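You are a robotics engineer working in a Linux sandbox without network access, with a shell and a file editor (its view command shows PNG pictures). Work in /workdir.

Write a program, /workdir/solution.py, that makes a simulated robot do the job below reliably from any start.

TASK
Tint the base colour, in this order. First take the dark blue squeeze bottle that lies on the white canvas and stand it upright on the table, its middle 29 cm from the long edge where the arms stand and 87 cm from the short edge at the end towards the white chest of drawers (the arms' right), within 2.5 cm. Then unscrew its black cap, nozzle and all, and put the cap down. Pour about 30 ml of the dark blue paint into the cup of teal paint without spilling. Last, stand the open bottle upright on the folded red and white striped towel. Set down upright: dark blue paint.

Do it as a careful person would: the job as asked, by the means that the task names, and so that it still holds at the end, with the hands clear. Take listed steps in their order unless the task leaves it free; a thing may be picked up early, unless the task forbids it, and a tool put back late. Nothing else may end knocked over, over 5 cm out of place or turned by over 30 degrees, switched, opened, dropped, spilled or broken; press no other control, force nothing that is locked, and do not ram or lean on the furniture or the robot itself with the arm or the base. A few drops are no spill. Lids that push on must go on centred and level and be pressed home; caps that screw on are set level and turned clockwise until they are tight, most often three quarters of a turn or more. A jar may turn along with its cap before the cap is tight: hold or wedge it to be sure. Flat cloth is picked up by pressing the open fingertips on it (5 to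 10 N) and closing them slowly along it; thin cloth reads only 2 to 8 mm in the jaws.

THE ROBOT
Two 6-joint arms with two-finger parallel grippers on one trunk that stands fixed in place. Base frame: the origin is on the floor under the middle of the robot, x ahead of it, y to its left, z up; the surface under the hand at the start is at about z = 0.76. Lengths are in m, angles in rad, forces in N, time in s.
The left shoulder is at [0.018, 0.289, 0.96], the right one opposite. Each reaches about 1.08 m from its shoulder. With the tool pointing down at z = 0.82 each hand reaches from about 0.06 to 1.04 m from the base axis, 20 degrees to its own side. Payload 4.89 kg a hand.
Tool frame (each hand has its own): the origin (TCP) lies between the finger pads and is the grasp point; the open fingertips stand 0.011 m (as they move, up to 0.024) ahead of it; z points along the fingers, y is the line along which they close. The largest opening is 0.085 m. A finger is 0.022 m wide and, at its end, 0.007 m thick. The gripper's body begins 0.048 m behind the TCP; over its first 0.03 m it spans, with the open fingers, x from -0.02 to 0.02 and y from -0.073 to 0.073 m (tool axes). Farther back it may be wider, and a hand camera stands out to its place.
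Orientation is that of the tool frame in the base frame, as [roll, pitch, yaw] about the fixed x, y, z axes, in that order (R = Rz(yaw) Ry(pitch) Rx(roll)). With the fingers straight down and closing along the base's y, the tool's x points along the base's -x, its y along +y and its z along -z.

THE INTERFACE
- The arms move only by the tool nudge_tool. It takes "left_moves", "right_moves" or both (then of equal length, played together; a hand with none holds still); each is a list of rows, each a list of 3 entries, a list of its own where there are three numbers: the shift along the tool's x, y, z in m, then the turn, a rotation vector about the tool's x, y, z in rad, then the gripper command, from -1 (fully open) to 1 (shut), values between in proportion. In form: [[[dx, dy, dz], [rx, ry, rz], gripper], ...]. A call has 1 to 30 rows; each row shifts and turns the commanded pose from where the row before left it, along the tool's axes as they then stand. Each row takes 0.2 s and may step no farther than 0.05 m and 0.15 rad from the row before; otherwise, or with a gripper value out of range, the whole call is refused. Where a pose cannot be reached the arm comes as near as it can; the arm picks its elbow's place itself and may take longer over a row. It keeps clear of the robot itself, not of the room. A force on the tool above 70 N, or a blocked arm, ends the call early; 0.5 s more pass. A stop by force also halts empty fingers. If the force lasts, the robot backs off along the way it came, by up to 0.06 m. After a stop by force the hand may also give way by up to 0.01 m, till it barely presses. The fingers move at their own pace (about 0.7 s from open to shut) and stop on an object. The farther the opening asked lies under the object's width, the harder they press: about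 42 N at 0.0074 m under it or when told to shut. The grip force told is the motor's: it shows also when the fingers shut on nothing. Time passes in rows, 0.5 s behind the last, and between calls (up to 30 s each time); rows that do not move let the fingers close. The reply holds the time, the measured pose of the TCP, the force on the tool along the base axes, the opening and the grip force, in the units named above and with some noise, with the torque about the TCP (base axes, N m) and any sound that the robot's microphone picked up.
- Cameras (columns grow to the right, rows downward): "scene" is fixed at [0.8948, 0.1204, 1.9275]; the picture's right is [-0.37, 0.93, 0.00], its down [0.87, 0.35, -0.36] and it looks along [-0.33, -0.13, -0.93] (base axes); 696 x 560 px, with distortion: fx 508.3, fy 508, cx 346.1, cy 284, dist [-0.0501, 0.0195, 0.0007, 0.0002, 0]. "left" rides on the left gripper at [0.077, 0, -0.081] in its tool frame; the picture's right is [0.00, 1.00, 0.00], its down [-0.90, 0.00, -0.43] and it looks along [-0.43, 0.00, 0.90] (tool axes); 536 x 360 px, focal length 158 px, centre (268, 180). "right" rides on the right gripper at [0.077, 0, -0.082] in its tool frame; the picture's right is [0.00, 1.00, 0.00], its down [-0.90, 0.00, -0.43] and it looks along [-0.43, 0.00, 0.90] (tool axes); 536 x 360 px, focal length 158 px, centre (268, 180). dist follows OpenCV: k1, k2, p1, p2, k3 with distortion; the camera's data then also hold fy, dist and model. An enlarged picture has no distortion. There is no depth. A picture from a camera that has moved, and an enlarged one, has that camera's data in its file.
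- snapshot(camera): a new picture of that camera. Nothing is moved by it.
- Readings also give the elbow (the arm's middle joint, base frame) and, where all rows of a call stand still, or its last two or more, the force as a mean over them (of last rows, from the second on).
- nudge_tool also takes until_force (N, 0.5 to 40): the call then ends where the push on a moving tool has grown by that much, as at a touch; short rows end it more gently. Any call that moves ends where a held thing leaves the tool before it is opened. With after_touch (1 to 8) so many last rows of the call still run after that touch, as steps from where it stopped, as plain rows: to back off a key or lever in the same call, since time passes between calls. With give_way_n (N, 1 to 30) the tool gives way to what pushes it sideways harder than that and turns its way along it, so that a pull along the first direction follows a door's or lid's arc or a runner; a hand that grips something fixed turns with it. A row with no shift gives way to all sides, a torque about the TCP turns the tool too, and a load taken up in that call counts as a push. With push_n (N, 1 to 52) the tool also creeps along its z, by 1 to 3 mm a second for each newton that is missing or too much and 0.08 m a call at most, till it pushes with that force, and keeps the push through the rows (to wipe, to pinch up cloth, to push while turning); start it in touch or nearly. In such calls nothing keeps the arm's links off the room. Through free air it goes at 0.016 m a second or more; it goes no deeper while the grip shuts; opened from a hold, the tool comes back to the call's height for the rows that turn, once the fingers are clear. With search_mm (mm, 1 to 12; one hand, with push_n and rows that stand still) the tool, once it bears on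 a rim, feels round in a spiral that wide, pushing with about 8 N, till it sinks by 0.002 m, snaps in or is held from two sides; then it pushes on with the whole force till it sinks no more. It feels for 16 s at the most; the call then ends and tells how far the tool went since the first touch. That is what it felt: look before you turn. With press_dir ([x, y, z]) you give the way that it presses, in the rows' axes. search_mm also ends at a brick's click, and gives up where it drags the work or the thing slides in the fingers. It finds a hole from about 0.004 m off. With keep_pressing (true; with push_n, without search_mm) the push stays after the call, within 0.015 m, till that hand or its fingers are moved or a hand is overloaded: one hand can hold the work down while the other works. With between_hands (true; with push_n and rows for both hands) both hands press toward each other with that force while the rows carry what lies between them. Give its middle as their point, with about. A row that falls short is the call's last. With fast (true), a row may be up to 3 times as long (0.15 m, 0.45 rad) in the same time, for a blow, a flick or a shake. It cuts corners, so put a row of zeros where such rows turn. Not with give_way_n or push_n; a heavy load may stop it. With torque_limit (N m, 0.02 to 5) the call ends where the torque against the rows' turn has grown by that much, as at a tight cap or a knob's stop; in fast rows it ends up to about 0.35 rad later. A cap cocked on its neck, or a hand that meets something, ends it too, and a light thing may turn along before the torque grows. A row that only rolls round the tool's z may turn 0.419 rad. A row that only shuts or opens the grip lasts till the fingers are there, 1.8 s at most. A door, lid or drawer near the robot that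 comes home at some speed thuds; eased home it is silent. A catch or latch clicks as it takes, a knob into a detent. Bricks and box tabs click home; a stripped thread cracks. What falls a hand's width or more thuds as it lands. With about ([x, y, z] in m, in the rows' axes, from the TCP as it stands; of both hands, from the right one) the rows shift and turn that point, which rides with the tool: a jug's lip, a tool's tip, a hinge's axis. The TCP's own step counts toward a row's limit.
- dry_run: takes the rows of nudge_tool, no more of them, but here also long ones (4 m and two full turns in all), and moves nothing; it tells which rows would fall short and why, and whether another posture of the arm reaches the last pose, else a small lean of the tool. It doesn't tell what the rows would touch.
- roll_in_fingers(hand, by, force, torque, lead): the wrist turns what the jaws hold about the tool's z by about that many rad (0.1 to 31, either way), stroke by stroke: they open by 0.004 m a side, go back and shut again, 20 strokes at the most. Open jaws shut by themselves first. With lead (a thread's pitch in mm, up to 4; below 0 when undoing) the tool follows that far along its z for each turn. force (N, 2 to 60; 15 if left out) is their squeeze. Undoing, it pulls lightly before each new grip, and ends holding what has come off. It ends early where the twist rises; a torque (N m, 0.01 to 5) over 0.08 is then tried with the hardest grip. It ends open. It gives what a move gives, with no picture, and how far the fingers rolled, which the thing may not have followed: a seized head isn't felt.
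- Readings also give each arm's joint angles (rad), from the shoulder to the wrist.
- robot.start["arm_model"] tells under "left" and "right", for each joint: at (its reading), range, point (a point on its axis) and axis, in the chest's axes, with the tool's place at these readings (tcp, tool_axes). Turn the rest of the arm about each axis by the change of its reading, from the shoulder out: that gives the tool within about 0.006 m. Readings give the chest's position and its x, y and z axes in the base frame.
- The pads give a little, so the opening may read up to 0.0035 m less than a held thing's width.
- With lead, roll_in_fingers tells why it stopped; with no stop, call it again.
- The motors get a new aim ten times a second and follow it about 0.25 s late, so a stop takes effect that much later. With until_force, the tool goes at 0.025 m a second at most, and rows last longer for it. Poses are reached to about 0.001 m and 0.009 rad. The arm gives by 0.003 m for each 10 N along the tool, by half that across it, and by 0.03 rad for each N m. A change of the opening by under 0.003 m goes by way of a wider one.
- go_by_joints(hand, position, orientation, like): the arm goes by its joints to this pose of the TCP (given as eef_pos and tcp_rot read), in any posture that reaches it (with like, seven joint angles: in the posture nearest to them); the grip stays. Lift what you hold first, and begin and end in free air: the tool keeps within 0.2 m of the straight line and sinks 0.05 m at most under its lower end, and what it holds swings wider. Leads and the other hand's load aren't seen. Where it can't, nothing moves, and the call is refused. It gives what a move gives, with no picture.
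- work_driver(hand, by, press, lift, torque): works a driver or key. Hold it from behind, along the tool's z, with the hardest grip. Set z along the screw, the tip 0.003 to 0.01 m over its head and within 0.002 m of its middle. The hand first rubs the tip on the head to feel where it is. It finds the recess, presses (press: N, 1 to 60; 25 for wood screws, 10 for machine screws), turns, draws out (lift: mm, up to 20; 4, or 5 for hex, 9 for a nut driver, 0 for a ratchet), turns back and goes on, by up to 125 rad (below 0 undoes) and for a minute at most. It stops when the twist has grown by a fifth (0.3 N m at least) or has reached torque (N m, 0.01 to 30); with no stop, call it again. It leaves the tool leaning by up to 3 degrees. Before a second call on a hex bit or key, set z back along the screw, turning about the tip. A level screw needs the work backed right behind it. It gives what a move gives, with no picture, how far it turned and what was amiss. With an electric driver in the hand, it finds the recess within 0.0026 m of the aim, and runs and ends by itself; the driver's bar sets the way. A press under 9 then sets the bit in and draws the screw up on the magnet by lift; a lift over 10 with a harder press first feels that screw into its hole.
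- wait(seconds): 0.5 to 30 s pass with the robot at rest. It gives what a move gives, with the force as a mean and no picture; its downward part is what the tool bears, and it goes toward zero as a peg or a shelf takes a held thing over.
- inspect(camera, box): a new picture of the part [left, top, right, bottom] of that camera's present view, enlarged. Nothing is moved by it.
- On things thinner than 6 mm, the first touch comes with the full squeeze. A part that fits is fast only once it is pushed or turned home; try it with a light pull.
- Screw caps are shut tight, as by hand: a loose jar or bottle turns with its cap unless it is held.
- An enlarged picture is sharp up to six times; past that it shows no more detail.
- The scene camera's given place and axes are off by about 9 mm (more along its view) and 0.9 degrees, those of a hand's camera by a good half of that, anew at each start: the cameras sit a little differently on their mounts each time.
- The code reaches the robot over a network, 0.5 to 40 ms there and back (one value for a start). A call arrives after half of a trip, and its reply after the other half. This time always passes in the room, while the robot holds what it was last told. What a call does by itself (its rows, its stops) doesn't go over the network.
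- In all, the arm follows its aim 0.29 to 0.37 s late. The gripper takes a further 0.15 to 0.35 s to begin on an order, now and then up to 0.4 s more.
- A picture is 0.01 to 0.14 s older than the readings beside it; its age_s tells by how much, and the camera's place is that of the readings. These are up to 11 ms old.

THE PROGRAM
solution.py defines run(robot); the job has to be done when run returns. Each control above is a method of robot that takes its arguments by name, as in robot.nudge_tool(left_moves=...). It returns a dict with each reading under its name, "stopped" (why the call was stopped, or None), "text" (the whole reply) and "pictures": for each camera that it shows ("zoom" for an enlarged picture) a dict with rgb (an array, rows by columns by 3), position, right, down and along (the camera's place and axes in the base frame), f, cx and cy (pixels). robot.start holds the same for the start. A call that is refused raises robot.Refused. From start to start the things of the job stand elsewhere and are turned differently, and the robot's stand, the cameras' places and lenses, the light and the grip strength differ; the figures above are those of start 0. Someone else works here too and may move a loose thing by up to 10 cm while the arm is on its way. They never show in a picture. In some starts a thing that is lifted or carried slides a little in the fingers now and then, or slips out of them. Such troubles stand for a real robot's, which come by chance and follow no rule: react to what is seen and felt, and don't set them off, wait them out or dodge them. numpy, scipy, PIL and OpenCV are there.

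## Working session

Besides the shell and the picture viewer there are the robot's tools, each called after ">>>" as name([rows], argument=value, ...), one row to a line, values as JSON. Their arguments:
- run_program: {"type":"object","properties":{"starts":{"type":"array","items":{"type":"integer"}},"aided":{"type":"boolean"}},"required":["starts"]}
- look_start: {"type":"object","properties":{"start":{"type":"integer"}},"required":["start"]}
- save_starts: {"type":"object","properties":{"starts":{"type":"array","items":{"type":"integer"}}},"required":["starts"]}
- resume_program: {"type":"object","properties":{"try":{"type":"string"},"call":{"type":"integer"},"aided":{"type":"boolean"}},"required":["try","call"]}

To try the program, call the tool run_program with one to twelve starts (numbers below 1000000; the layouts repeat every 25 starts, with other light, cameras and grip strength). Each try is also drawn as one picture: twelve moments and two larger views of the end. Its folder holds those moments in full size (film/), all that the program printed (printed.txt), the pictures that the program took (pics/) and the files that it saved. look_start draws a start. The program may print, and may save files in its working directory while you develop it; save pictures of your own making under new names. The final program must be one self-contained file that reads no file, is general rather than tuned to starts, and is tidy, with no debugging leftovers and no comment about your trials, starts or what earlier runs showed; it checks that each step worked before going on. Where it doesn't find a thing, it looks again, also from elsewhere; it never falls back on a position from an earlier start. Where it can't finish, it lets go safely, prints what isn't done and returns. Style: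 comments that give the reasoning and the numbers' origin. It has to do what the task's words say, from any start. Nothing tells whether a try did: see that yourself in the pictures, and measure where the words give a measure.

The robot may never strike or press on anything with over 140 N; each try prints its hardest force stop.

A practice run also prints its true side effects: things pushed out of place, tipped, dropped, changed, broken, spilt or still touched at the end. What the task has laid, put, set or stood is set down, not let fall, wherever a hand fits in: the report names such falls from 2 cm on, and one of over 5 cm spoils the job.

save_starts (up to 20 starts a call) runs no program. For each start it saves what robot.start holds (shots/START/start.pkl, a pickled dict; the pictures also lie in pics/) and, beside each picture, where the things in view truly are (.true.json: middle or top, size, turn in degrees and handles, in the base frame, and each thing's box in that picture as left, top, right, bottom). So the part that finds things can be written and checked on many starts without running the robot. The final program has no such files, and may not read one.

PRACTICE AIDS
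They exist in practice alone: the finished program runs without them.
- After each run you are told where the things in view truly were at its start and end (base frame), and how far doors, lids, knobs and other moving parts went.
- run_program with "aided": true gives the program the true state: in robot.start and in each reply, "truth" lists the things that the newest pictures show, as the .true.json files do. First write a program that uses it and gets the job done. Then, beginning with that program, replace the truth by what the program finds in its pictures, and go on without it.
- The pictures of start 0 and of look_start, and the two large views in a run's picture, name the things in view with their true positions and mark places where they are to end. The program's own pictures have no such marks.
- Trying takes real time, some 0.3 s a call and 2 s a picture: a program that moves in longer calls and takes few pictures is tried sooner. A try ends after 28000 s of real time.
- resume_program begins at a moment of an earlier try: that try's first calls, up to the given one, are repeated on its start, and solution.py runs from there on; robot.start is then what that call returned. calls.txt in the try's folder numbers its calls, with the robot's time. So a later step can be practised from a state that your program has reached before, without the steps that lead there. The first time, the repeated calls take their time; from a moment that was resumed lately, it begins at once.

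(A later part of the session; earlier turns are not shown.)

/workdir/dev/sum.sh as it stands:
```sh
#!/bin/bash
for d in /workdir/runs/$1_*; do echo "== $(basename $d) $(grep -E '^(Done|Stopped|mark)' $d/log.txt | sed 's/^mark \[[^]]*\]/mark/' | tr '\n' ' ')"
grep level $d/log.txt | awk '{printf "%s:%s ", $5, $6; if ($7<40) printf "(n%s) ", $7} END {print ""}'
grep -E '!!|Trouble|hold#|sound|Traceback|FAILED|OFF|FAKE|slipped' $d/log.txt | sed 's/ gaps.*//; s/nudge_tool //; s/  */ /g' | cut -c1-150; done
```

>>> run_program(starts=[115,116,122,103,108,119], aided=true)

```text
start 115: the program ran to its end; ended at 237 s after 135 calls; force stops 0; side effects: none; picture: runs/024_start115/film.png
truly, at the start (base frame, m): dark blue paint bottle middle [0.926, -0.04, 0.87], turned -92.0 degrees; table middle top [0.755, 0.05, 0.76], turned -90.0 degrees; paint cup middle [0.633, -0.163, 0.816], turned -150.0 degrees; folded tea towel middle [0.68, 0.322, 0.768], turned -70.0 degrees
truly, at the end (base frame, m): dark blue paint bottle middle [0.685, 0.326, 0.837], turned -70.0 degrees; table middle top [0.755, 0.05, 0.76], turned -90.0 degrees; paint cup middle [0.633, -0.163, 0.816], turned -150.0 degrees; folded tea towel middle [0.68, 0.322, 0.768], turned -70.0 degrees; dark blue paint bottle nozzle middle [0.747, 0.133, 0.785], turned to 0.0 degrees (shut 0.0, open 180.0); dark blue paint bottle cap middle [0.747, 0.133, 0.767], turned -43.0 degrees; teal paint bottle middle [0.924, 0.142, 0.87], turned -91.0 degrees; gold paint bottle middle [0.923, 0.098, 0.87], turned -91.0 degrees; cream paint bottle middle [0.924, 0.053, 0.87], turned -91.0 degrees; teal paint bottle cap middle [0.981, 0.141, 0.87], turned -91.0 degrees; green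 paint bottle middle [0.923, 0.009, 0.87], turned -91.0 degrees; gold paint bottle cap middle [0.98, 0.096, 0.87], turned -91.0 degrees; teal paint bottle nozzle middle [0.999, 0.14, 0.87], turned to 0.0 degrees (shut 0.0, open 180.0); gold paint bottle nozzle middle [0.998, 0.096, 0.87], turned to 0.0 degrees (shut 0.0, open 180.0); cream paint bottle cap middle [0.981, 0.052, 0.87], turned -91.0 degrees; stand cup middle [0.888, 0.474, 0.786], turned -80.0 degrees
truly, parts that move: white paint scale tare button slides from 0 (shut) to 2 (open) mm: -0 at the start, -0 to -0 on the way, -0 at the end; dark blue paint bottle nozzle turns from 0 (shut) to 180 (open) degrees: 0 at the start, 0 to 0 on the way, 0 at the end; green paint bottle nozzle turns from 0 (shut) to 180 (open) degrees: 0 at the start, 0 to 0 on the way, 0 at the end; teal paint bottle nozzle turns from 0 (shut) to 180 (open) degrees: 0 at the start, 0 to 0 on the way, 0 at the end; gold paint bottle nozzle turns from 0 (shut) to 180 (open) degrees: -0 at the start, -0 to -0 on the way, 0 at the end; cream paint bottle nozzle turns from 0 (shut) to 180 (open) degrees: 0 at the start, 0 to 0 on the way, 0 at the end

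start 116: the program ran to its end; ended at 275 s after 161 calls; force stops 0; side effects: none; picture: runs/024_start116/film.png
truly, at the start (base frame, m): dark blue paint bottle middle [0.876, 0.009, 0.87], turned -92.0 degrees; table middle top [0.705, 0.1, 0.76], turned -90.0 degrees; paint cup middle [0.498, -0.357, 0.816], turned -27.0 degrees; folded tea towel middle [0.627, 0.334, 0.768], turned 62.0 degrees; teal paint bottle middle [0.874, 0.192, 0.87], turned -91.0 degrees; gold paint bottle middle [0.873, 0.147, 0.87], turned -91.0 degrees; cream paint bottle middle [0.874, 0.103, 0.87], turned -91.0 degrees; green paint bottle middle [0.873, 0.059, 0.87], turned -91.0 degrees; teal paint bottle cap middle [0.931, 0.191, 0.87], turned -91.0 degrees
truly, at the end (base frame, m): dark blue paint bottle middle [0.62, 0.34, 0.837], turned -51.0 degrees; table middle top [0.705, 0.1, 0.76], turned -90.0 degrees; paint cup middle [0.498, -0.357, 0.816], turned -27.0 degrees; folded tea towel middle [0.627, 0.334, 0.768], turned 62.0 degrees; dark blue paint bottle nozzle middle [0.695, 0.18, 0.785], turned to 0.0 degrees (shut 0.0, open 180.0); dark blue paint bottle cap middle [0.695, 0.18, 0.767], turned -30.0 degrees; teal paint bottle middle [0.874, 0.192, 0.87], turned -91.0 degrees; gold paint bottle middle [0.873, 0.148, 0.87], turned -91.0 degrees; cream paint bottle middle [0.874, 0.103, 0.87], turned -91.0 degrees; green paint bottle middle [0.872, 0.059, 0.87], turned -91.0 degrees; teal paint bottle cap middle [0.931, 0.191, 0.87], turned -91.0 degrees; gold paint bottle cap middle [0.93, 0.146, 0.87], turned -91.0 degrees; teal paint bottle nozzle middle [0.949, 0.19, 0.87], turned to 0.0 degrees (shut 0.0, open 180.0); gold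 paint bottle nozzle middle [0.948, 0.146, 0.87], turned to 0.0 degrees (shut 0.0, open 180.0); cream paint bottle cap middle [0.931, 0.102, 0.87], turned -91.0 degrees; cream paint bottle nozzle middle [0.949, 0.102, 0.87], turned to 0.0 degrees (shut 0.0, open 180.0)
truly, parts that move: white paint scale tare button slides from 0 (shut) to 2 (open) mm: -0 at the start, -0 to -0 on the way, -0 at the end; teal paint bottle nozzle turns from 0 (shut) to 180 (open) degrees: 0 at the start, 0 to 0 on the way, 0 at the end; gold paint bottle nozzle turns from 0 (shut) to 180 (open) degrees: -0 at the start, -0 to -0 on the way, 0 at the end; cream paint bottle nozzle turns from 0 (shut) to 180 (open) degrees: 0 at the start, 0 to 0 on the way, 0 at the end; dark blue paint bottle nozzle turns from 0 (shut) to 180 (open) degrees: 0 at the start, 0 to 0 on the way, 0 at the end; green paint bottle nozzle turns from 0 (shut) to 180 (open) degrees: 0 at the start, 0 to 0 on the way, 0 at the end

start 122: the program ran to its end; ended at 229 s after 135 calls; force stops 0; side effects: none; picture: runs/024_start122/film.png
truly, at the start (base frame, m): dark blue paint bottle middle [0.926, -0.091, 0.87], turned -92.0 degrees; table middle top [0.755, 0.0, 0.76], turned -90.0 degrees; paint cup middle [0.659, -0.468, 0.816], turned 52.0 degrees; folded tea towel middle [0.552, 0.362, 0.768], turned -8.0 degrees; teal paint bottle middle [0.924, 0.092, 0.87], turned -91.0 degrees; gold paint bottle middle [0.923, 0.047, 0.87], turned -91.0 degrees; cream paint bottle middle [0.924, 0.003, 0.87], turned -91.0 degrees
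truly, at the end (base frame, m): dark blue paint bottle middle [0.557, 0.371, 0.837], turned -33.0 degrees; table middle top [0.755, 0.0, 0.76], turned -90.0 degrees; paint cup middle [0.659, -0.468, 0.816], turned 52.0 degrees; folded tea towel middle [0.552, 0.362, 0.768], turned -8.0 degrees; dark blue paint bottle nozzle middle [0.741, 0.081, 0.785], turned to 0.0 degrees (shut 0.0, open 180.0); dark blue paint bottle cap middle [0.741, 0.081, 0.767], turned -12.0 degrees; teal paint bottle middle [0.924, 0.092, 0.87], turned -91.0 degrees; stand cup middle [0.888, 0.423, 0.786], turned -80.0 degrees; gold paint bottle middle [0.923, 0.047, 0.87], turned -91.0 degrees
truly, parts that move: white paint scale tare button slides from 0 (shut) to 2 (open) mm: -0 at the start, -0 to -0 on the way, -0 at the end; dark blue paint bottle nozzle turns from 0 (shut) to 180 (open) degrees: 0 at the start, 0 to 0 on the way, 0 at the end; green paint bottle nozzle turns from 0 (shut) to 180 (open) degrees: 0 at the start, 0 to 0 on the way, 0 at the end; cream paint bottle nozzle turns from 0 (shut) to 180 (open) degrees: 0 at the start, 0 to 0 on the way, 0 at the end; gold paint bottle nozzle turns from 0 (shut) to 180 (open) degrees: -0 at the start, -0 to -0 on the way, 0 at the end; teal paint bottle nozzle turns from 0 (shut) to 180 (open) degrees: 0 at the start, 0 to 0 on the way, 0 at the end

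start 103: the program ran to its end; ended at 215 s after 129 calls; force stops 0; side effects: none; picture: runs/024_start103/film.png
truly, at the start (base frame, m): dark blue paint bottle middle [0.826, 0.01, 0.87], turned -92.0 degrees; table middle top [0.655, 0.1, 0.76], turned -90.0 degrees; paint cup middle [0.396, -0.124, 0.816], turned 90.0 degrees; folded tea towel middle [0.473, 0.396, 0.768], turned 136.0 degrees; teal paint bottle middle [0.824, 0.192, 0.87], turned -91.0 degrees; gold paint bottle middle [0.823, 0.148, 0.87], turned -91.0 degrees; teal paint bottle cap middle [0.881, 0.191, 0.87], turned -91.0 degrees; cream paint bottle middle [0.824, 0.103, 0.87], turned -91.0 degrees; teal paint bottle nozzle middle [0.899, 0.19, 0.87], turned to 0.0 degrees (shut 0.0, open 180.0); gold paint bottle cap middle [0.88, 0.146, 0.87], turned -91.0 degrees; gold paint bottle nozzle middle [0.898, 0.146, 0.87], turned to -0.0 degrees (shut 0.0, open 180.0); green paint bottle middle [0.823, 0.059, 0.87], turned -91.0 degrees; cream paint bottle cap middle [0.881, 0.102, 0.87], turned -91.0 degrees; cream paint bottle nozzle middle [0.899, 0.102, 0.87], turned to 0.0 degrees (shut 0.0, open 180.0); stand cup middle [0.787, 0.523, 0.786], turned -80.0 degrees; green paint bottle cap middle [0.88, 0.058, 0.87], turned -91.0 degrees
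truly, at the end (base frame, m): dark blue paint bottle middle [0.468, 0.4, 0.837], turned -31.0 degrees; table middle top [0.655, 0.1, 0.76], turned -90.0 degrees; paint cup middle [0.396, -0.124, 0.816], turned 90.0 degrees; folded tea towel middle [0.473, 0.396, 0.768], turned 136.0 degrees; dark blue paint bottle nozzle middle [0.647, 0.183, 0.785], turned to 0.0 degrees (shut 0.0, open 180.0); dark blue paint bottle cap middle [0.647, 0.183, 0.767], turned -33.0 degrees; teal paint bottle middle [0.824, 0.192, 0.87], turned -91.0 degrees; gold paint bottle middle [0.823, 0.148, 0.87], turned -91.0 degrees; cream paint bottle middle [0.824, 0.103, 0.87], turned -91.0 degrees; stand cup middle [0.788, 0.523, 0.786], turned -80.0 degrees; green paint bottle middle [0.823, 0.059, 0.87], turned -91.0 degrees; teal paint bottle cap middle [0.881, 0.191, 0.87], turned -91.0 degrees
truly, parts that move: teal paint bottle nozzle turns from 0 (shut) to 180 (open) degrees: 0 at the start, 0 to 0 on the way, 0 at the end; gold paint bottle nozzle turns from 0 (shut) to 180 (open) degrees: -0 at the start, -0 to -0 on the way, 0 at the end; cream paint bottle nozzle turns from 0 (shut) to 180 (open) degrees: 0 at the start, 0 to 0 on the way, 0 at the end; white paint scale tare button slides from 0 (shut) to 2 (open) mm: -0 at the start, -0 to -0 on the way, -0 at the end; dark blue paint bottle nozzle turns from 0 (shut) to 180 (open) degrees: 0 at the start, 0 to 0 on the way, 0 at the end; green paint bottle nozzle turns from 0 (shut) to 180 (open) degrees: 0 at the start, 0 to 0 on the way, 0 at the end

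start 108: the program ran to its end; ended at 296 s after 179 calls; force stops 0; side effects: none; picture: runs/024_start108/film.png
truly, at the start (base frame, m): dark blue paint bottle middle [0.876, -0.09, 0.87], turned -92.0 degrees; table middle top [0.705, 0.0, 0.76], turned -90.0 degrees; paint cup middle [0.546, -0.271, 0.816], turned 151.0 degrees; folded tea towel middle [0.555, 0.149, 0.768], turned 157.0 degrees; teal paint bottle middle [0.874, 0.092, 0.87], turned -91.0 degrees; gold paint bottle middle [0.873, 0.048, 0.87], turned -91.0 degrees; stand cup middle [0.838, -0.425, 0.786], turned -10.0 degrees; cream paint bottle middle [0.874, 0.003, 0.87], turned -91.0 degrees
truly, at the end (base frame, m): dark blue paint bottle middle [0.561, 0.153, 0.837], turned -139.0 degrees; table middle top [0.705, 0.0, 0.76], turned -90.0 degrees; paint cup middle [0.546, -0.271, 0.816], turned 151.0 degrees; folded tea towel middle [0.555, 0.149, 0.768], turned 157.0 degrees; dark blue paint bottle nozzle middle [0.696, 0.081, 0.785], turned to 0.0 degrees (shut 0.0, open 180.0); dark blue paint bottle cap middle [0.696, 0.081, 0.767], turned -151.0 degrees; gold paint bottle middle [0.873, 0.048, 0.87], turned -91.0 degrees; teal paint bottle middle [0.874, 0.092, 0.87], turned -91.0 degrees; cream paint bottle middle [0.874, 0.003, 0.87], turned -91.0 degrees; green paint bottle middle [0.873, -0.041, 0.87], turned -91.0 degrees; gold paint bottle cap middle [0.93, 0.046, 0.87], turned -91.0 degrees; teal paint bottle cap middle [0.931, 0.091, 0.87], turned -91.0 degrees; cream paint bottle cap middle [0.931, 0.002, 0.87], turned -91.0 degrees; gold paint bottle nozzle middle [0.948, 0.046, 0.87], turned to 0.0 degrees (shut 0.0, open 180.0); teal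 paint bottle nozzle middle [0.949, 0.09, 0.87], turned to 0.0 degrees (shut 0.0, open 180.0); green paint bottle cap middle [0.93, -0.042, 0.87], turned -91.0 degrees
truly, parts that move: white paint scale tare button slides from 0 (shut) to 2 (open) mm: -0 at the start, -0 to -0 on the way, -0 at the end; teal paint bottle nozzle turns from 0 (shut) to 180 (open) degrees: 0 at the start, 0 to 0 on the way, 0 at the end; gold paint bottle nozzle turns from 0 (shut) to 180 (open) degrees: -0 at the start, -0 to -0 on the way, 0 at the end; dark blue paint bottle nozzle turns from 0 (shut) to 180 (open) degrees: 0 at the start, 0 to 0 on the way, 0 at the end; green paint bottle nozzle turns from 0 (shut) to 180 (open) degrees: 0 at the start, 0 to 0 on the way, 0 at the end; cream paint bottle nozzle turns from 0 (shut) to 180 (open) degrees: 0 at the start, 0 to 0 on the way, 0 at the end

start 119: the program ran to its end; ended at 245 s after 141 calls; force stops 0; side effects: none; picture: runs/024_start119/film.png
truly, at the start (base frame, m): dark blue paint bottle middle [0.826, -0.04, 0.87], turned -92.0 degrees; table middle top [0.655, 0.05, 0.76], turned -90.0 degrees; paint cup middle [0.439, -0.3, 0.816], turned 42.0 degrees; folded tea towel middle [0.491, 0.386, 0.768], turned 129.0 degrees; teal paint bottle middle [0.824, 0.142, 0.87], turned -91.0 degrees; gold paint bottle middle [0.823, 0.098, 0.87], turned -91.0 degrees; cream paint bottle middle [0.824, 0.053, 0.87], turned -91.0 degrees; teal paint bottle cap middle [0.881, 0.141, 0.87], turned -91.0 degrees; teal paint bottle nozzle middle [0.899, 0.14, 0.87], turned to 0.0 degrees (shut 0.0, open 180.0); green paint bottle middle [0.823, 0.009, 0.87], turned -91.0 degrees; gold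 paint bottle cap middle [0.88, 0.096, 0.87], turned -91.0 degrees; gold paint bottle nozzle middle [0.898, 0.096, 0.87], turned to -0.0 degrees (shut 0.0, open 180.0); cream paint bottle cap middle [0.881, 0.052, 0.87], turned -91.0 degrees; cream paint bottle nozzle middle [0.899, 0.052, 0.87], turned to 0.0 degrees (shut 0.0, open 180.0); green paint bottle cap middle [0.88, 0.008, 0.87], turned -91.0 degrees
truly, at the end (base frame, m): dark blue paint bottle middle [0.493, 0.396, 0.837], turned -138.0 degrees; table middle top [0.655, 0.05, 0.76], turned -90.0 degrees; paint cup middle [0.439, -0.3, 0.816], turned 42.0 degrees; folded tea towel middle [0.491, 0.386, 0.768], turned 129.0 degrees; dark blue paint bottle nozzle middle [0.645, 0.134, 0.785], turned to 0.0 degrees (shut 0.0, open 180.0); dark blue paint bottle cap middle [0.645, 0.134, 0.767], turned -117.0 degrees; teal paint bottle middle [0.824, 0.142, 0.87], turned -91.0 degrees; gold paint bottle middle [0.823, 0.098, 0.87], turned -91.0 degrees; stand cup middle [0.788, 0.474, 0.786], turned -80.0 degrees; cream paint bottle middle [0.824, 0.053, 0.87], turned -91.0 degrees; teal paint bottle cap middle [0.881, 0.141, 0.87], turned -91.0 degrees; green paint bottle middle [0.823, 0.009, 0.87], turned -91.0 degrees
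truly, parts that move: teal paint bottle nozzle turns from 0 (shut) to 180 (open) degrees: 0 at the start, 0 to 0 on the way, 0 at the end; gold paint bottle nozzle turns from 0 (shut) to 180 (open) degrees: -0 at the start, -0 to -0 on the way, 0 at the end; cream paint bottle nozzle turns from 0 (shut) to 180 (open) degrees: 0 at the start, 0 to 0 on the way, 0 at the end; white paint scale tare button slides from 0 (shut) to 2 (open) mm: -0 at the start, -0 to -0 on the way, -0 at the end; dark blue paint bottle nozzle turns from 0 (shut) to 180 (open) degrees: 0 at the start, 0 to 0 on the way, 0 at the end; green paint bottle nozzle turns from 0 (shut) to 180 (open) degrees: 0 at the start, 0 to 0 on the way, 0 at the end
```

```bash
cd /workdir; dev/sum.sh 024; grep -h -E "rim|dry heading" runs/024_*/log.txt
```

```text
== 024_start103 Done; about 30 ml were poured. mark [1.5 3.4] t 215.0 

FAKE take0 [-0.0115 -0.013 -0. ]
FAKE take1 [ 0.0227 -0.0112 0. ]
 confirm#56 False [(0.11, None)] err False ([0.617, 0.053, 0.821], 51.0, 0) FAILED 
Trouble: the bottle is no longer where it was.
 confirm#61 False [(0.38, None), (0.38, None)] err False ([0.617, 0.053, 0.821], 51.0, 0) FAILED 
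 confirm#65 False [(0.32, None), (0.32, None)] err False ([0.617, 0.053, 0.821], 51.0, 0) FAILED 
 confirm#68 False [(0.23, None), (0.46, None)] err False ([0.617, 0.053, 0.821], 51.0, 0) FAILED 
FAKE cup [-0.0387 0.0373 0. ]
FAKE towel [-0.0639 0.0057 0. ]
 !! #116 t 199.1 HOLD right [ 0. 0. -0.] -> [ 3.5 -0.3 -3.3] tilt 1 yaw -31.0
 hold#118 slid False [0. 0. 7.] 30.0 true-believed [ 3.5 0.2 -3.6] tilt 1 0.1 gap 0.0431
 hold#121 slid False [0. 0. 7.] 30.0 true-believed [ 3.1 -0.4 -3.5] tilt 1 0.1 gap 0.0431
== 024_start108 Done; about 30 ml were poured. mark [0.3 1.8] t 295.6 

FAKE take0 [-0.0245 -0.0386 -0. ]
 confirm#26 False [(0.06, None), (0.06, None)] err False ([0.876, -0.09, 0.87], -2.0, 90) FAILED 
Trouble: the bottle is no longer where it was.
 !! #58 t 75.0 HOLD right [0. 0. 0.] -> [34.4 1.8 85.2] tilt 80 yaw -96.0
 sound#58 ['heard: thud']
Trouble: the right hand has lost its hold.
FAKE take1 [ 0.0299 -0.0678 0. ]
 confirm#99 False [(0.22, None)] err False ([0.665, -0.049, 0.821], -63.0, 0) FAILED 
Trouble: the bottle is no longer where it was.
 confirm#105 False [(0.37, None), (0.37, None)] err False ([0.665, -0.049, 0.821], -63.0, 0) FAILED 
 confirm#109 False [(0.37, None), (0.37, None)] err False ([0.665, -0.049, 0.821], -63.0, 0) FAILED 
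 confirm#112 False [(0.29, None), (0.29, None)] err False ([0.665, -0.049, 0.821], -63.0, 0) FAILED 
 confirm#115 False [(0.12, None), (0.46, None)] err False ([0.665, -0.049, 0.821], -63.0, 0) FAILED 
FAKE cup [-0.0319 0.0257 0. ]
FAKE towel [0.0169 0.0553 0. ]
== 024_start115 Done; about 30 ml were poured. mark [1.1 2.6] t 237.4 

FAKE take0 [-0.0114 -0.0245 -0. ]
 !! #31 t 38.7 HOLD right [ 0. -0. 0.] -> [ 3.6 -6.6 30.6] tilt 0 yaw -91.0
Trouble: the right hand has lost its hold.
FAKE take1 [-0.0191 -0.013 0. ]
FAKE cup [0.0455 0.0112 0. ]
FAKE towel [ 0.041 -0.0122 0. ]
 !! #119 t 214.2 HOLD right [ 0. -0. -0.] -> [10.8 0.2 0.5] tilt 2 yaw -115.0
 hold#121 slid True [10.5 0. 9. ] 31.8 true-believed [-0.1 0.3 -1.2] tilt 2 1.8 gap 0.043
 !! #122 t 218.7 HOLD right [10.8 0.2 0.5] -> [-0.4 0. -1.2] tilt 0 yaw -115.0
== 024_start116 Done; about 30 ml were poured. mark [-1.  1.] t 274.8 

FAKE take0 [-0.0225 -0.0477 -0. ]
 confirm#26 False [(0.05, None), (0.05, None)] err False ([0.876, 0.009, 0.87], -2.0, 90) FAILED 
Trouble: the bottle is no longer where it was.
 !! #39 t 44.2 dark blue paint bottle [876. 9. 870.] -> [876. 14. 868.] tilt 90 yaw -93.0
FAKE take1 [ 0.0238 -0.0108 0. ]
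 confirm#66 False [(0.1, None)] err False ([0.664, 0.052, 0.821], 54.0, 0) FAILED 
Trouble: the bottle is no longer where it was.
 confirm#72 False [(0.38, None), (0.38, None)] err False ([0.664, 0.052, 0.821], 54.0, 0) FAILED 
 confirm#76 False [(0.41, None), (0.41, None)] err False ([0.664, 0.052, 0.821], 54.0, 0) FAILED 
 confirm#79 False [(0.31, None), (0.31, None)] err False ([0.664, 0.052, 0.821], 54.0, 0) FAILED 
 !! #95 t 132.4 HOLD right [ 0. 0. -0.] -> [ 2.5 -0.2 -3.1] tilt 0 yaw -35.0
 !! #109 t 182.3 HOLD right [ 2.5 -0.2 -3.1] -> [19.8 -0.1 12.4] tilt 0 yaw -36.0
FAKE cup [0.0115 0.0799 0. ]
 hold#113 slid True [19.8 0. 20.2] 29.8 true-believed [-0.1 0.3 0.2] tilt 1 0.4 gap 0.0428
 !! #114 t 198.8 HOLD right [19.8 -0.1 12.4] -> [0. 0.3 0. ] tilt 1 yaw -51.0
FAKE towel [-0.0631 -0.0451 0. ]
 !! #146 t 256.8 HOLD right [ 0. -0. -0.] -> [ 5.1 0.1 -0.2] tilt 0 yaw -51.0
 hold#147 slid True [4.2 0. 9.2] 27.6 true-believed [ 1.1 0.1 -2.8] tilt 0 2.4 gap 0.0433
 !! #148 t 259.2 HOLD right [ 5.1 0.1 -0.2] -> [ 0.7 0.4 -2.6] tilt -1 yaw -51.0
== 024_start119 Done; about 30 ml were poured. mark [1.7 2.9] t 244.7 

FAKE take0 [-0.0184 -0.0472 -0. ]
 confirm#26 False [(0.05, None), (0.05, None)] err False ([0.826, -0.04, 0.87], -2.0, 90) FAILED 
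Trouble: the bottle is no longer where it was.
FAKE take1 [ 0.0381 -0.059 0. ]
 confirm#68 False [(0.06, None)] err False ([0.617, 0.003, 0.821], -33.0, 0) FAILED 
Trouble: the bottle is no longer where it was.
 confirm#74 False [(0.42, None), (0.42, None)] err False ([0.617, 0.003, 0.821], -33.0, 0) FAILED 
 confirm#78 False [(0.31, None), (0.31, None)] err False ([0.617, 0.003, 0.821], -33.0, 0) FAILED 
FAKE cup [-0.0811 -0.0247 0. ]
FAKE towel [-0.0905 -0.0341 0. ]
== 024_start122 Done; about 30 ml were poured. mark [-3.6  2.7] t 229.2 

FAKE take0 [-0.0283 -0.0044 -0. ]
FAKE take1 [-0.0407 -0.0076 0. ]
 confirm#58 False [(0.06, None)] err False ([0.711, -0.047, 0.821], 72.0, 0) FAILED 
Trouble: the bottle is no longer where it was.
 confirm#64 False [(0.46, None), (0.46, None)] err False ([0.711, -0.047, 0.821], 72.0, 0) FAILED 
 confirm#68 False [(0.35, None), (0.35, None)] err False ([0.711, -0.047, 0.821], 72.0, 0) FAILED 
FAKE cup [0.0796 0.028 0. ]
Trouble: the cup is not under the bottle.
FAKE towel [0.0686 0.0275 0. ]
       rim [ 0.3984 -0.1235  0.76  ] 0.33 [2.4 0.5]
       dry heading 90.0 81 -0.27071593938475197 0.27933216950993484
       rim [ 0.5456 -0.2695  0.76  ] 0.35 [-0.4  1.5]
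       dry heading 90.0 81 -0.6635322720844744 0.3051726101668161
       rim [ 0.6342 -0.1634  0.76  ] 0.35 [ 1.2 -0.4]
       dry heading 90.0 81 -0.14797486033518378 0.21893909902872624
       rim [ 0.4974 -0.36    0.76  ] 0.25 [-0.6 -3. ]
       dry heading 90.0 81 -0.0440008674667543 0.44169466110165634
       rim [ 0.4421 -0.3017  0.76  ] 0.25 [ 3.1 -1.7]
       dry heading 90.0 81 -0.200309014495363 0.3573375216464987
       rim None 0.1 False
       rim [ 0.6601 -0.4708  0.76  ] 0.25 [ 1.1 -2.8]
       dry heading 70.0 81 -0.4697283314893821 0.8640435113339481
```

```bash
cd /workdir; cat dev/a1.py; sed -n '/take1/,/unscrew\|done/p' runs/024_start103/log.txt | head -30; python3 dev/a1.py 024 103:56 103:60 103:61 103:62 103:64 103:65 103:67 103:68 103:69
```

```text
exec(open('/workdir/dev/off.py').read())
ims=[]
for a in sys.argv[2:]:
    s,n=a.split(':'); d=load(f'/workdir/runs/{sys.argv[1]}_start{s}/v{int(n):03d}.pkl'); v=d['v']; b=true_bottle(d['truth']); im=shaded(v)
    if b: im=draw(v,[rings(*b,BODY),rings(*b,CAP)],im=im)
    cv2.putText(im,a+' '+' '.join(d['who']),(4,14),0,.45,(255,0,0)); ims.append(im); print(a,v.eye,v.f)
save(ims,3 if len(ims)>4 else 2)
FAKE take1 [ 0.0227 -0.0112  0.    ]
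  74.4 #54 take right
       confirm#56 False [(0.11, None)] err False ([0.617, 0.053, 0.821], 51.0, 0) FAILED 
Trouble: the bottle is no longer where it was.
  77.0 #56 draw_back
  81.6 #58 unscrew
103:56 [ 0.6361 -0.1209  0.8202] 263.3
103:60 [0.5482 0.0466 1.1679] 158.0
103:61 [0.5482 0.0466 1.1678] 830.1
103:62 [0.2869 0.0349 1.9209] 385.1
103:64 [0.6081 0.0545 1.1142] 158.0
103:65 [0.6079 0.0545 1.1141] 598.6
103:67 [0.4242 0.0574 1.1671] 158.0
103:68 [0.4244 0.0575 1.1671] 685.2Traceback (most recent call last):
  File "/workdir/dev/a1.py", line 4, in <module>
    s,n=a.split(':'); d=load(f'/workdir/runs/{sys.argv[1]}_start{s}/v{int(n):03d}.pkl'); v=d['v']; b=true_bottle(d['truth']); im=shaded(v)
                        ~~~~^^^^^^^^^^^^^^^^^^^^^^^^^^^^^^^^^^^^^^^^^^^^^^^^^^^^^^^^^^^
  File "<string>", line 18, in load
FileNotFoundError: [Errno 2] No such file or directory: '/workdir/runs/024_start103/v069.pkl'
```

View /workdir/dev/v.png

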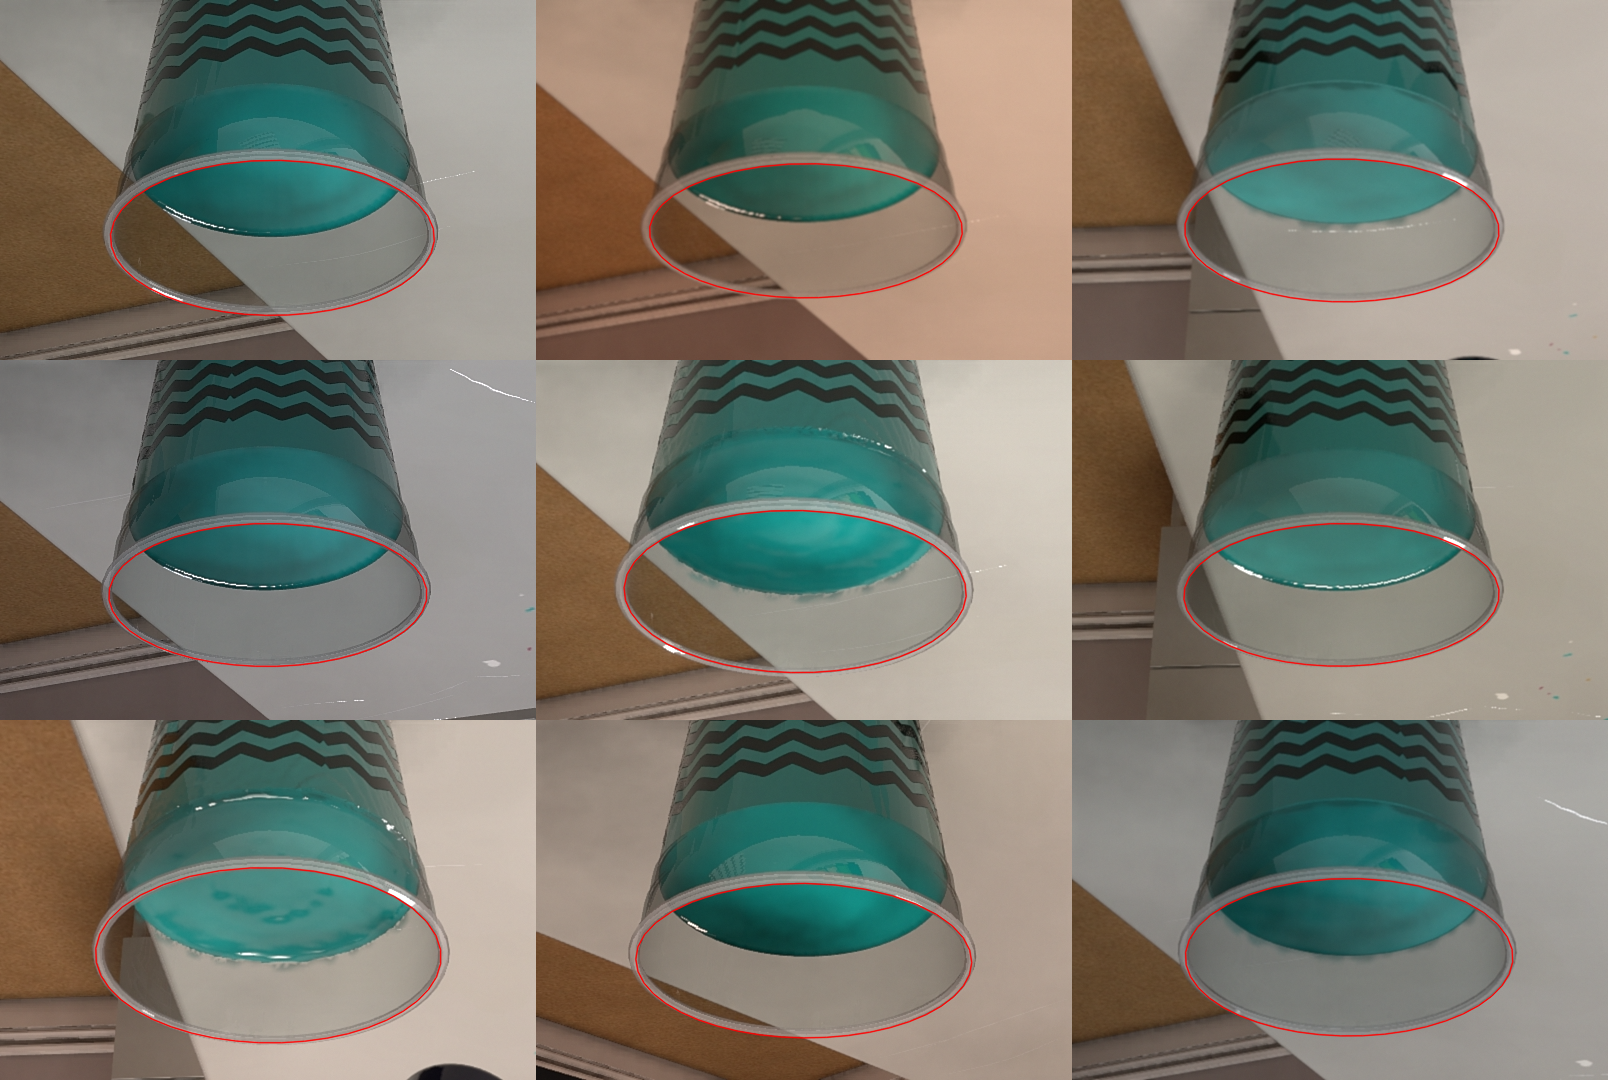

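```bash
cd /workdir; sed -n '/take1/,+22p' runs/024_start103/log.txt | cut -c1-170; python3 dev/a1.py 024 103:56 103:60 103:61 103:62 103:64 103:65 103:67 103:68 103:70
```

```text
FAKE take1 [ 0.0227 -0.0112  0.    ]
  74.4 #54 take right
       confirm#56 False [(0.11, None)] err False ([0.617, 0.053, 0.821], 51.0, 0) FAILED 
Trouble: the bottle is no longer where it was.
  77.0 #56 draw_back
  81.6 #58 unscrew
  81.6 #58 find_bottle right
       confirm#61 False [(0.38, None), (0.38, None)] err False ([0.617, 0.053, 0.821], 51.0, 0) FAILED 
       confirm#65 False [(0.32, None), (0.32, None)] err False ([0.617, 0.053, 0.821], 51.0, 0) FAILED 
       confirm#68 False [(0.23, None), (0.46, None)] err False ([0.617, 0.053, 0.821], 51.0, 0) FAILED 
       confirm#71 [0.6155 0.0536 0.821 ] up crowded 0 [(0.29, None), (0.52, 1.53)] err [-1.5  0.6  0. ]   
  96.7 #73 take right
       confirm#75 [0.6164 0.055  0.821 ] up crowded 0 [(0.56, 1.95)] err [-0.6  2.   0. ]   
     stop#84 roll_in_fingers it has come off its thread and is still held
       done unscrew real 154 cpu 4.0
 144.7 #87 put_cap_down
       done put_cap_down real 23 cpu 0.0
 154.6 #91 pour
FAKE cup [-0.0387  0.0373  0.    ]
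       glance#100 cup left True [ 0.3982 -0.1223  0.76  ] err [2.2 1.7]
       rim [ 0.3984 -0.1235  0.76  ] 0.33 [2.4 0.5]
       dry heading 90.0 81 -0.27071593938475197 0.27933216950993484
       done pour real 91 cpu 1.3
103:56 [ 0.6361 -0.1209  0.8202] 263.3
103:60 [0.5482 0.0466 1.1679] 158.0
103:61 [0.5482 0.0466 1.1678] 830.1
103:62 [0.2869 0.0349 1.9209] 385.1
103:64 [0.6081 0.0545 1.1142] 158.0
103:65 [0.6079 0.0545 1.1141] 598.6
103:67 [0.4242 0.0574 1.1671] 158.0
103:68 [0.4244 0.0575 1.1671] 685.2
103:70 [ 0.7272 -0.244   1.167 ] 158.0
```

View /workdir/dev/v.png

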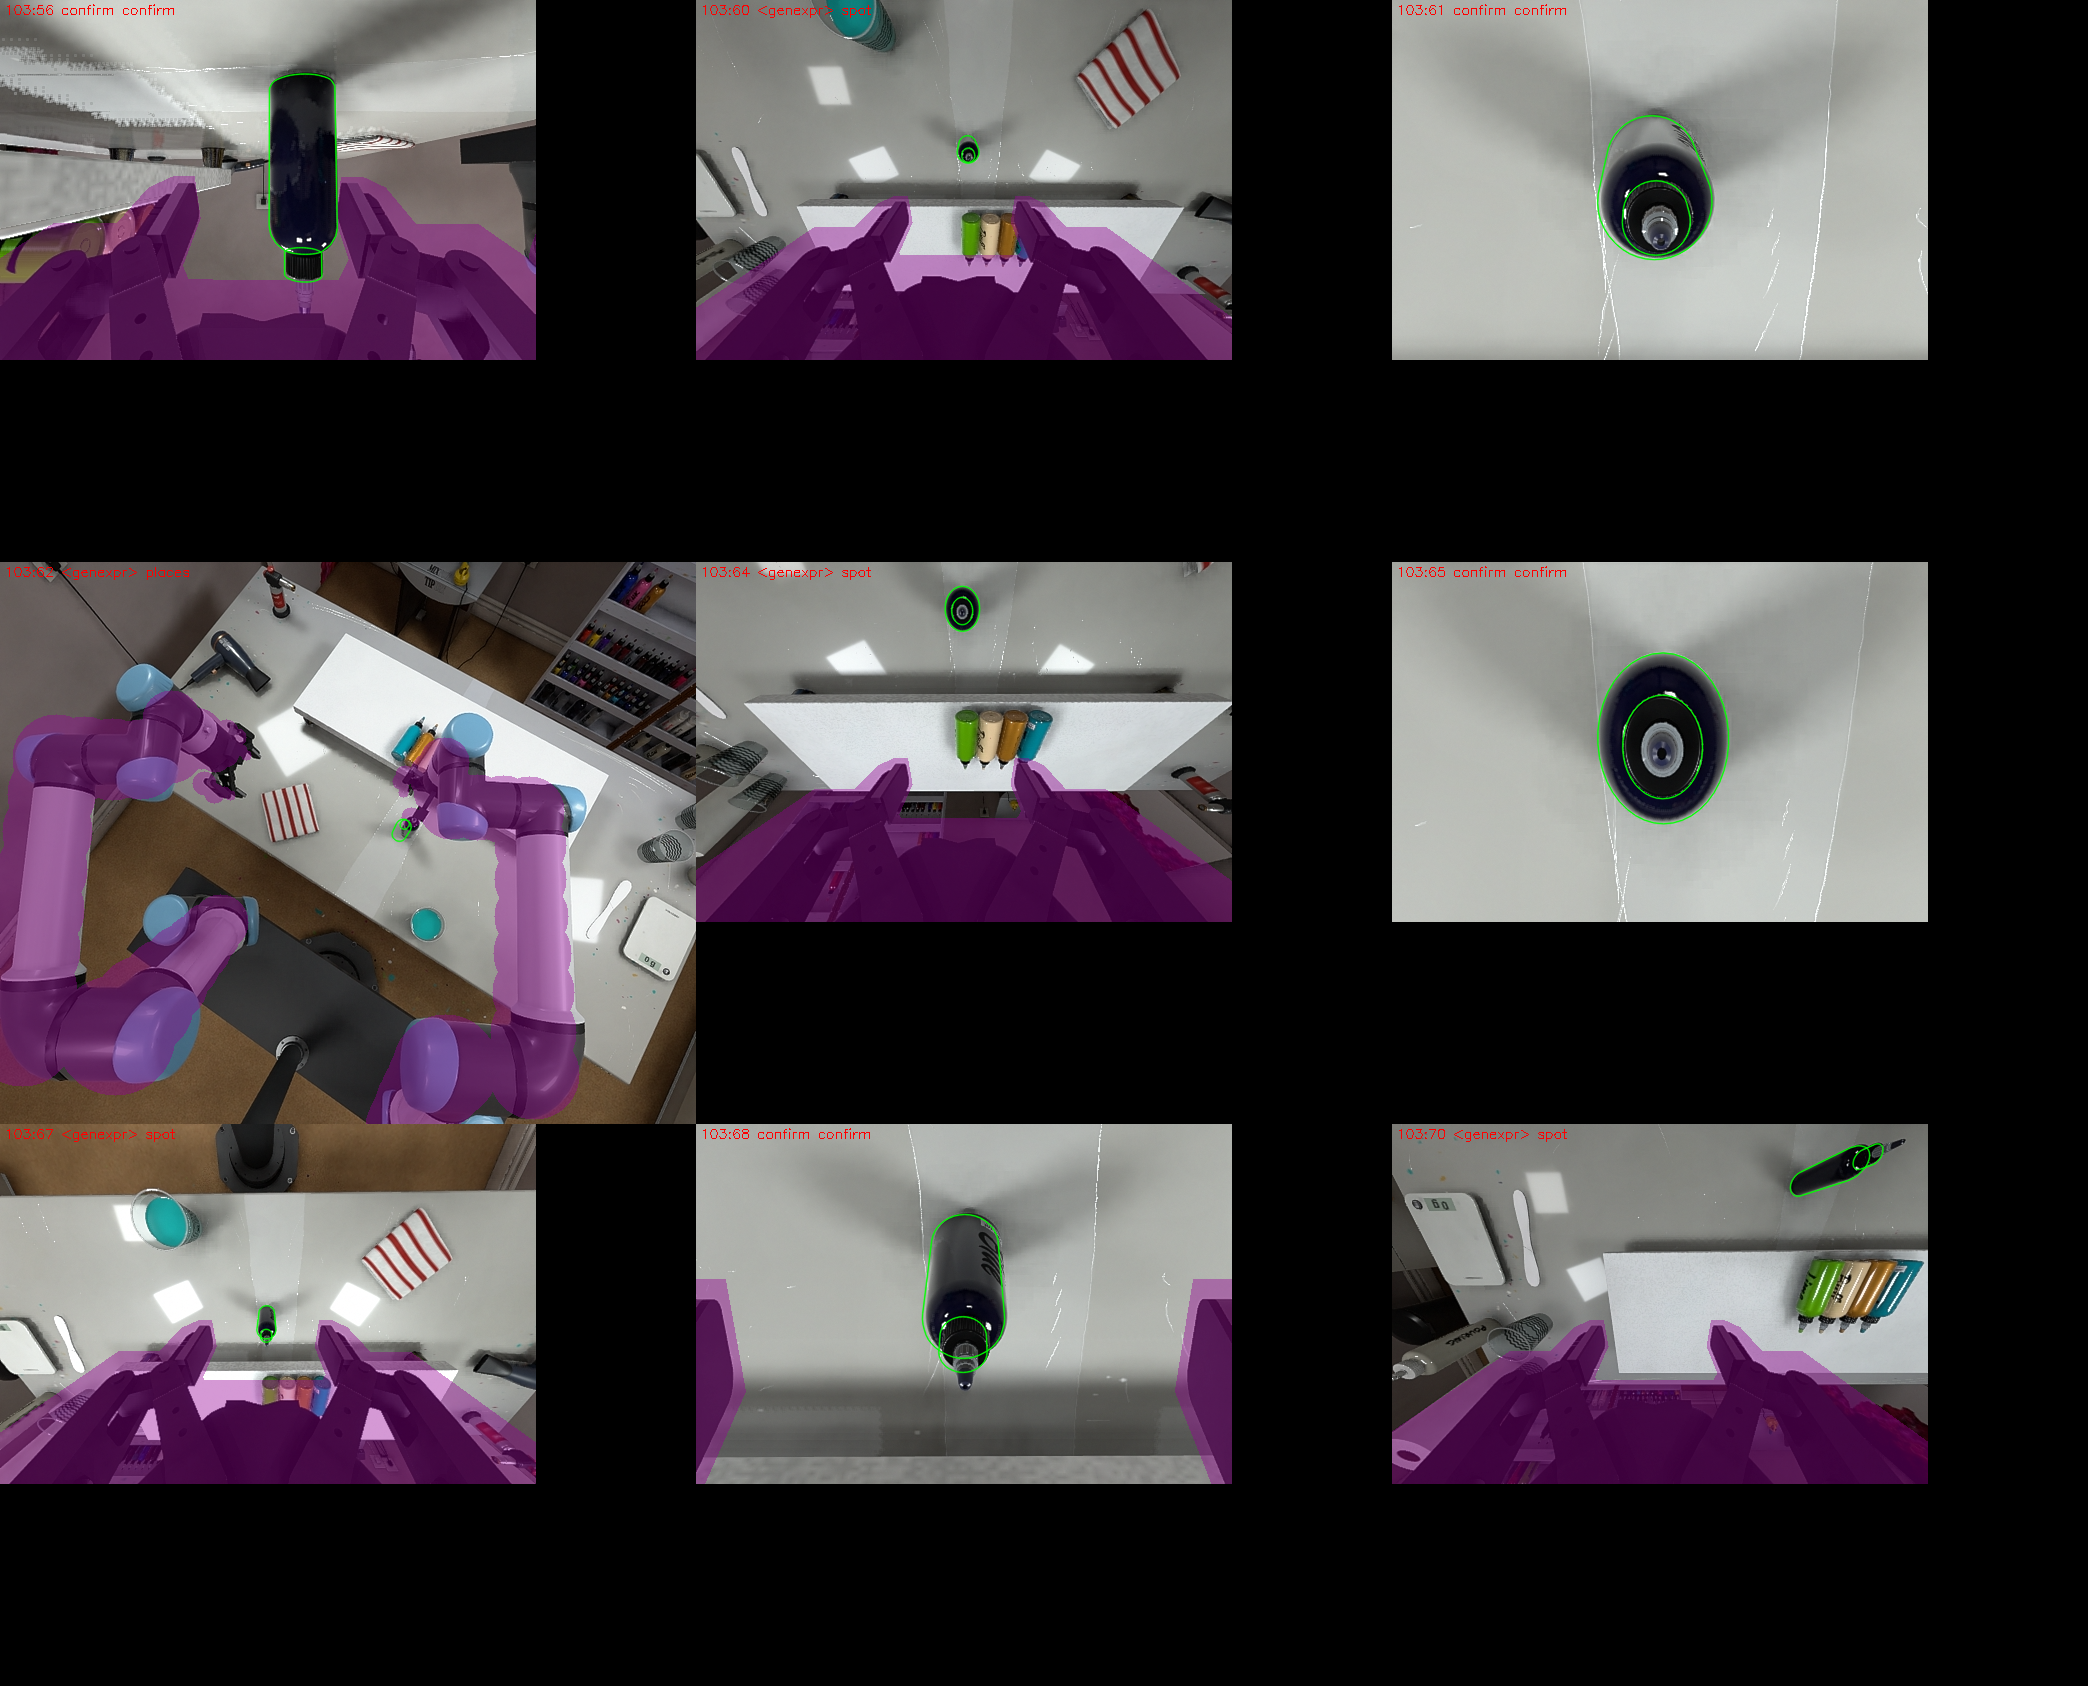

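```bash
cd /workdir; sed -n '/FAKE cup/,+14p' runs/024_start122/log.txt | cut -c1-170; ls runs/024_start122/v09* runs/024_start122/v10*| tr '\n' ' '; sed -n '/take right/,+8p' runs/024_start108/log.txt | sed -n 8,30p | cut -c1-190
```

```text
FAKE cup [0.0796 0.028  0.    ]
       glance#102 cup left False [ 0.7365 -0.44    0.76  ] err [77.5 28. ]
       rim None 0.1 False
Trouble: the cup is not under the bottle.
 180.6 #107 draw_back
 180.6 #107 pour
       glance#110 cup left True [ 0.6626 -0.4624  0.76  ] err [3.6 5.6]
       rim [ 0.6601 -0.4708  0.76  ] 0.25 [ 1.1 -2.8]
       dry heading 70.0 81 -0.4697283314893821 0.8640435113339481
       done pour real 99 cpu 1.5
 196.9 #119 stand_on_towel
FAKE towel [0.0686 0.0275 0.    ]
 203.2 #121 set_down right
       glance#125 towel left True [0.5578 0.3703 0.76  ] err [5.8 8.3]
       confirm#132 [0.5567 0.3732 0.839 ] up crowded 0 [(0.57, 1.47)] err [-0.3  2.2  2. ]   
runs/024_start122/v097.pkl runs/024_start122/v098.pkl runs/024_start122/v102.pkl runs/024_start122/v103.pkl runs/024_start122/v105.pkl runs/024_start122/v106.pkl runs/024_start122/v109.pkl   34.6 #34 take right
       confirm#36 [ 0.8743 -0.0912  0.8698] -1.7 crowded 1 [(0.27, 1.28), (0.2, 0.5)] err [-1.7 -1.2 -0.2]   
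  59.0 #50 take right
       confirm#52 [ 0.612  -0.0398  0.7818] 40.3 crowded 0 [(0.23, 0.95), (0.19, 0.45)] err [ 3.  -1.8 -0.2]   
  67.6 #56 set_down right
     stop#58 nudge_tool stopped in row 25 (right hand): the held thing left the tool; the commanded pose is now the measured one
   !! #58 nudge_tool t 75.0 HOLD right [0. 0. 0.] -> [34.4  1.8 85.2] tilt 80 yaw -96.0 gaps 0.085 0.0
     sound#58 ['heard: thud']
Trouble: the right hand has lost its hold.
  75.0 #58 draw_back
  79.0 #60 stand_on_mark
  84.1 #66 take right
       confirm#68 [ 0.7059 -0.0542  0.7818] -5.6 crowded 0 [(0.24, 0.76), (0.23, 0.58)] err [ 0.9 -3.2 -0.2]   
  94.0 #72 put_aside right
  94.0 #72 set_down right
       confirm#79 [ 0.6085 -0.0383  0.7818] 39.2 crowded 0 [(0.33, 1.26)] err [ 0.5  0.7 -0.2]   
 108.6 #81 take right
       confirm#83 [ 0.6087 -0.0384  0.7818] 39.6 crowded 0 [(0.27, 1.09), (0.22, 0.5)] err [ 0.7  0.6 -0.2]   
 116.9 #87 set_down right
       confirm#94 [ 0.6668 -0.0493  0.821 ] up crowded 0 [(0.54, 1.5)] err [ 1.8 -0.3  0. ]   
 135.7 #96 take right
       confirm#99 False [(0.22, None)] err False ([0.665, -0.049, 0.821], -63.0, 0) FAILED 
Trouble: the bottle is no longer where it was.
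```

```bash
cd /workdir; python3 dev/a1.py 024 122:102 122:106 108:68 108:52; ls runs/024_start108/ runs/024_start108/film | grep -v pkl | tr '\n' ' '
```

```text
122:102 [ 0.7379 -0.1459  1.0153] 280.1
122:106 [ 0.7379 -0.1457  1.0153] 920.4
108:68 [ 0.6224 -0.0422  0.9135] 234.0
108:52 [ 0.6054 -0.0433  0.9335] 216.0
runs/024_start108/: calls.txt film film.png log.txt pics printed.txt solution.py  runs/024_start108/film: 00_0s.png 01_21s.png 02_40s.png 03_58s.png 04_75s.png 05_94s.png 06_109s.png 07_132s.png 08_160s.png 09_214s.png 10_254s.png 11_296s.png 
```

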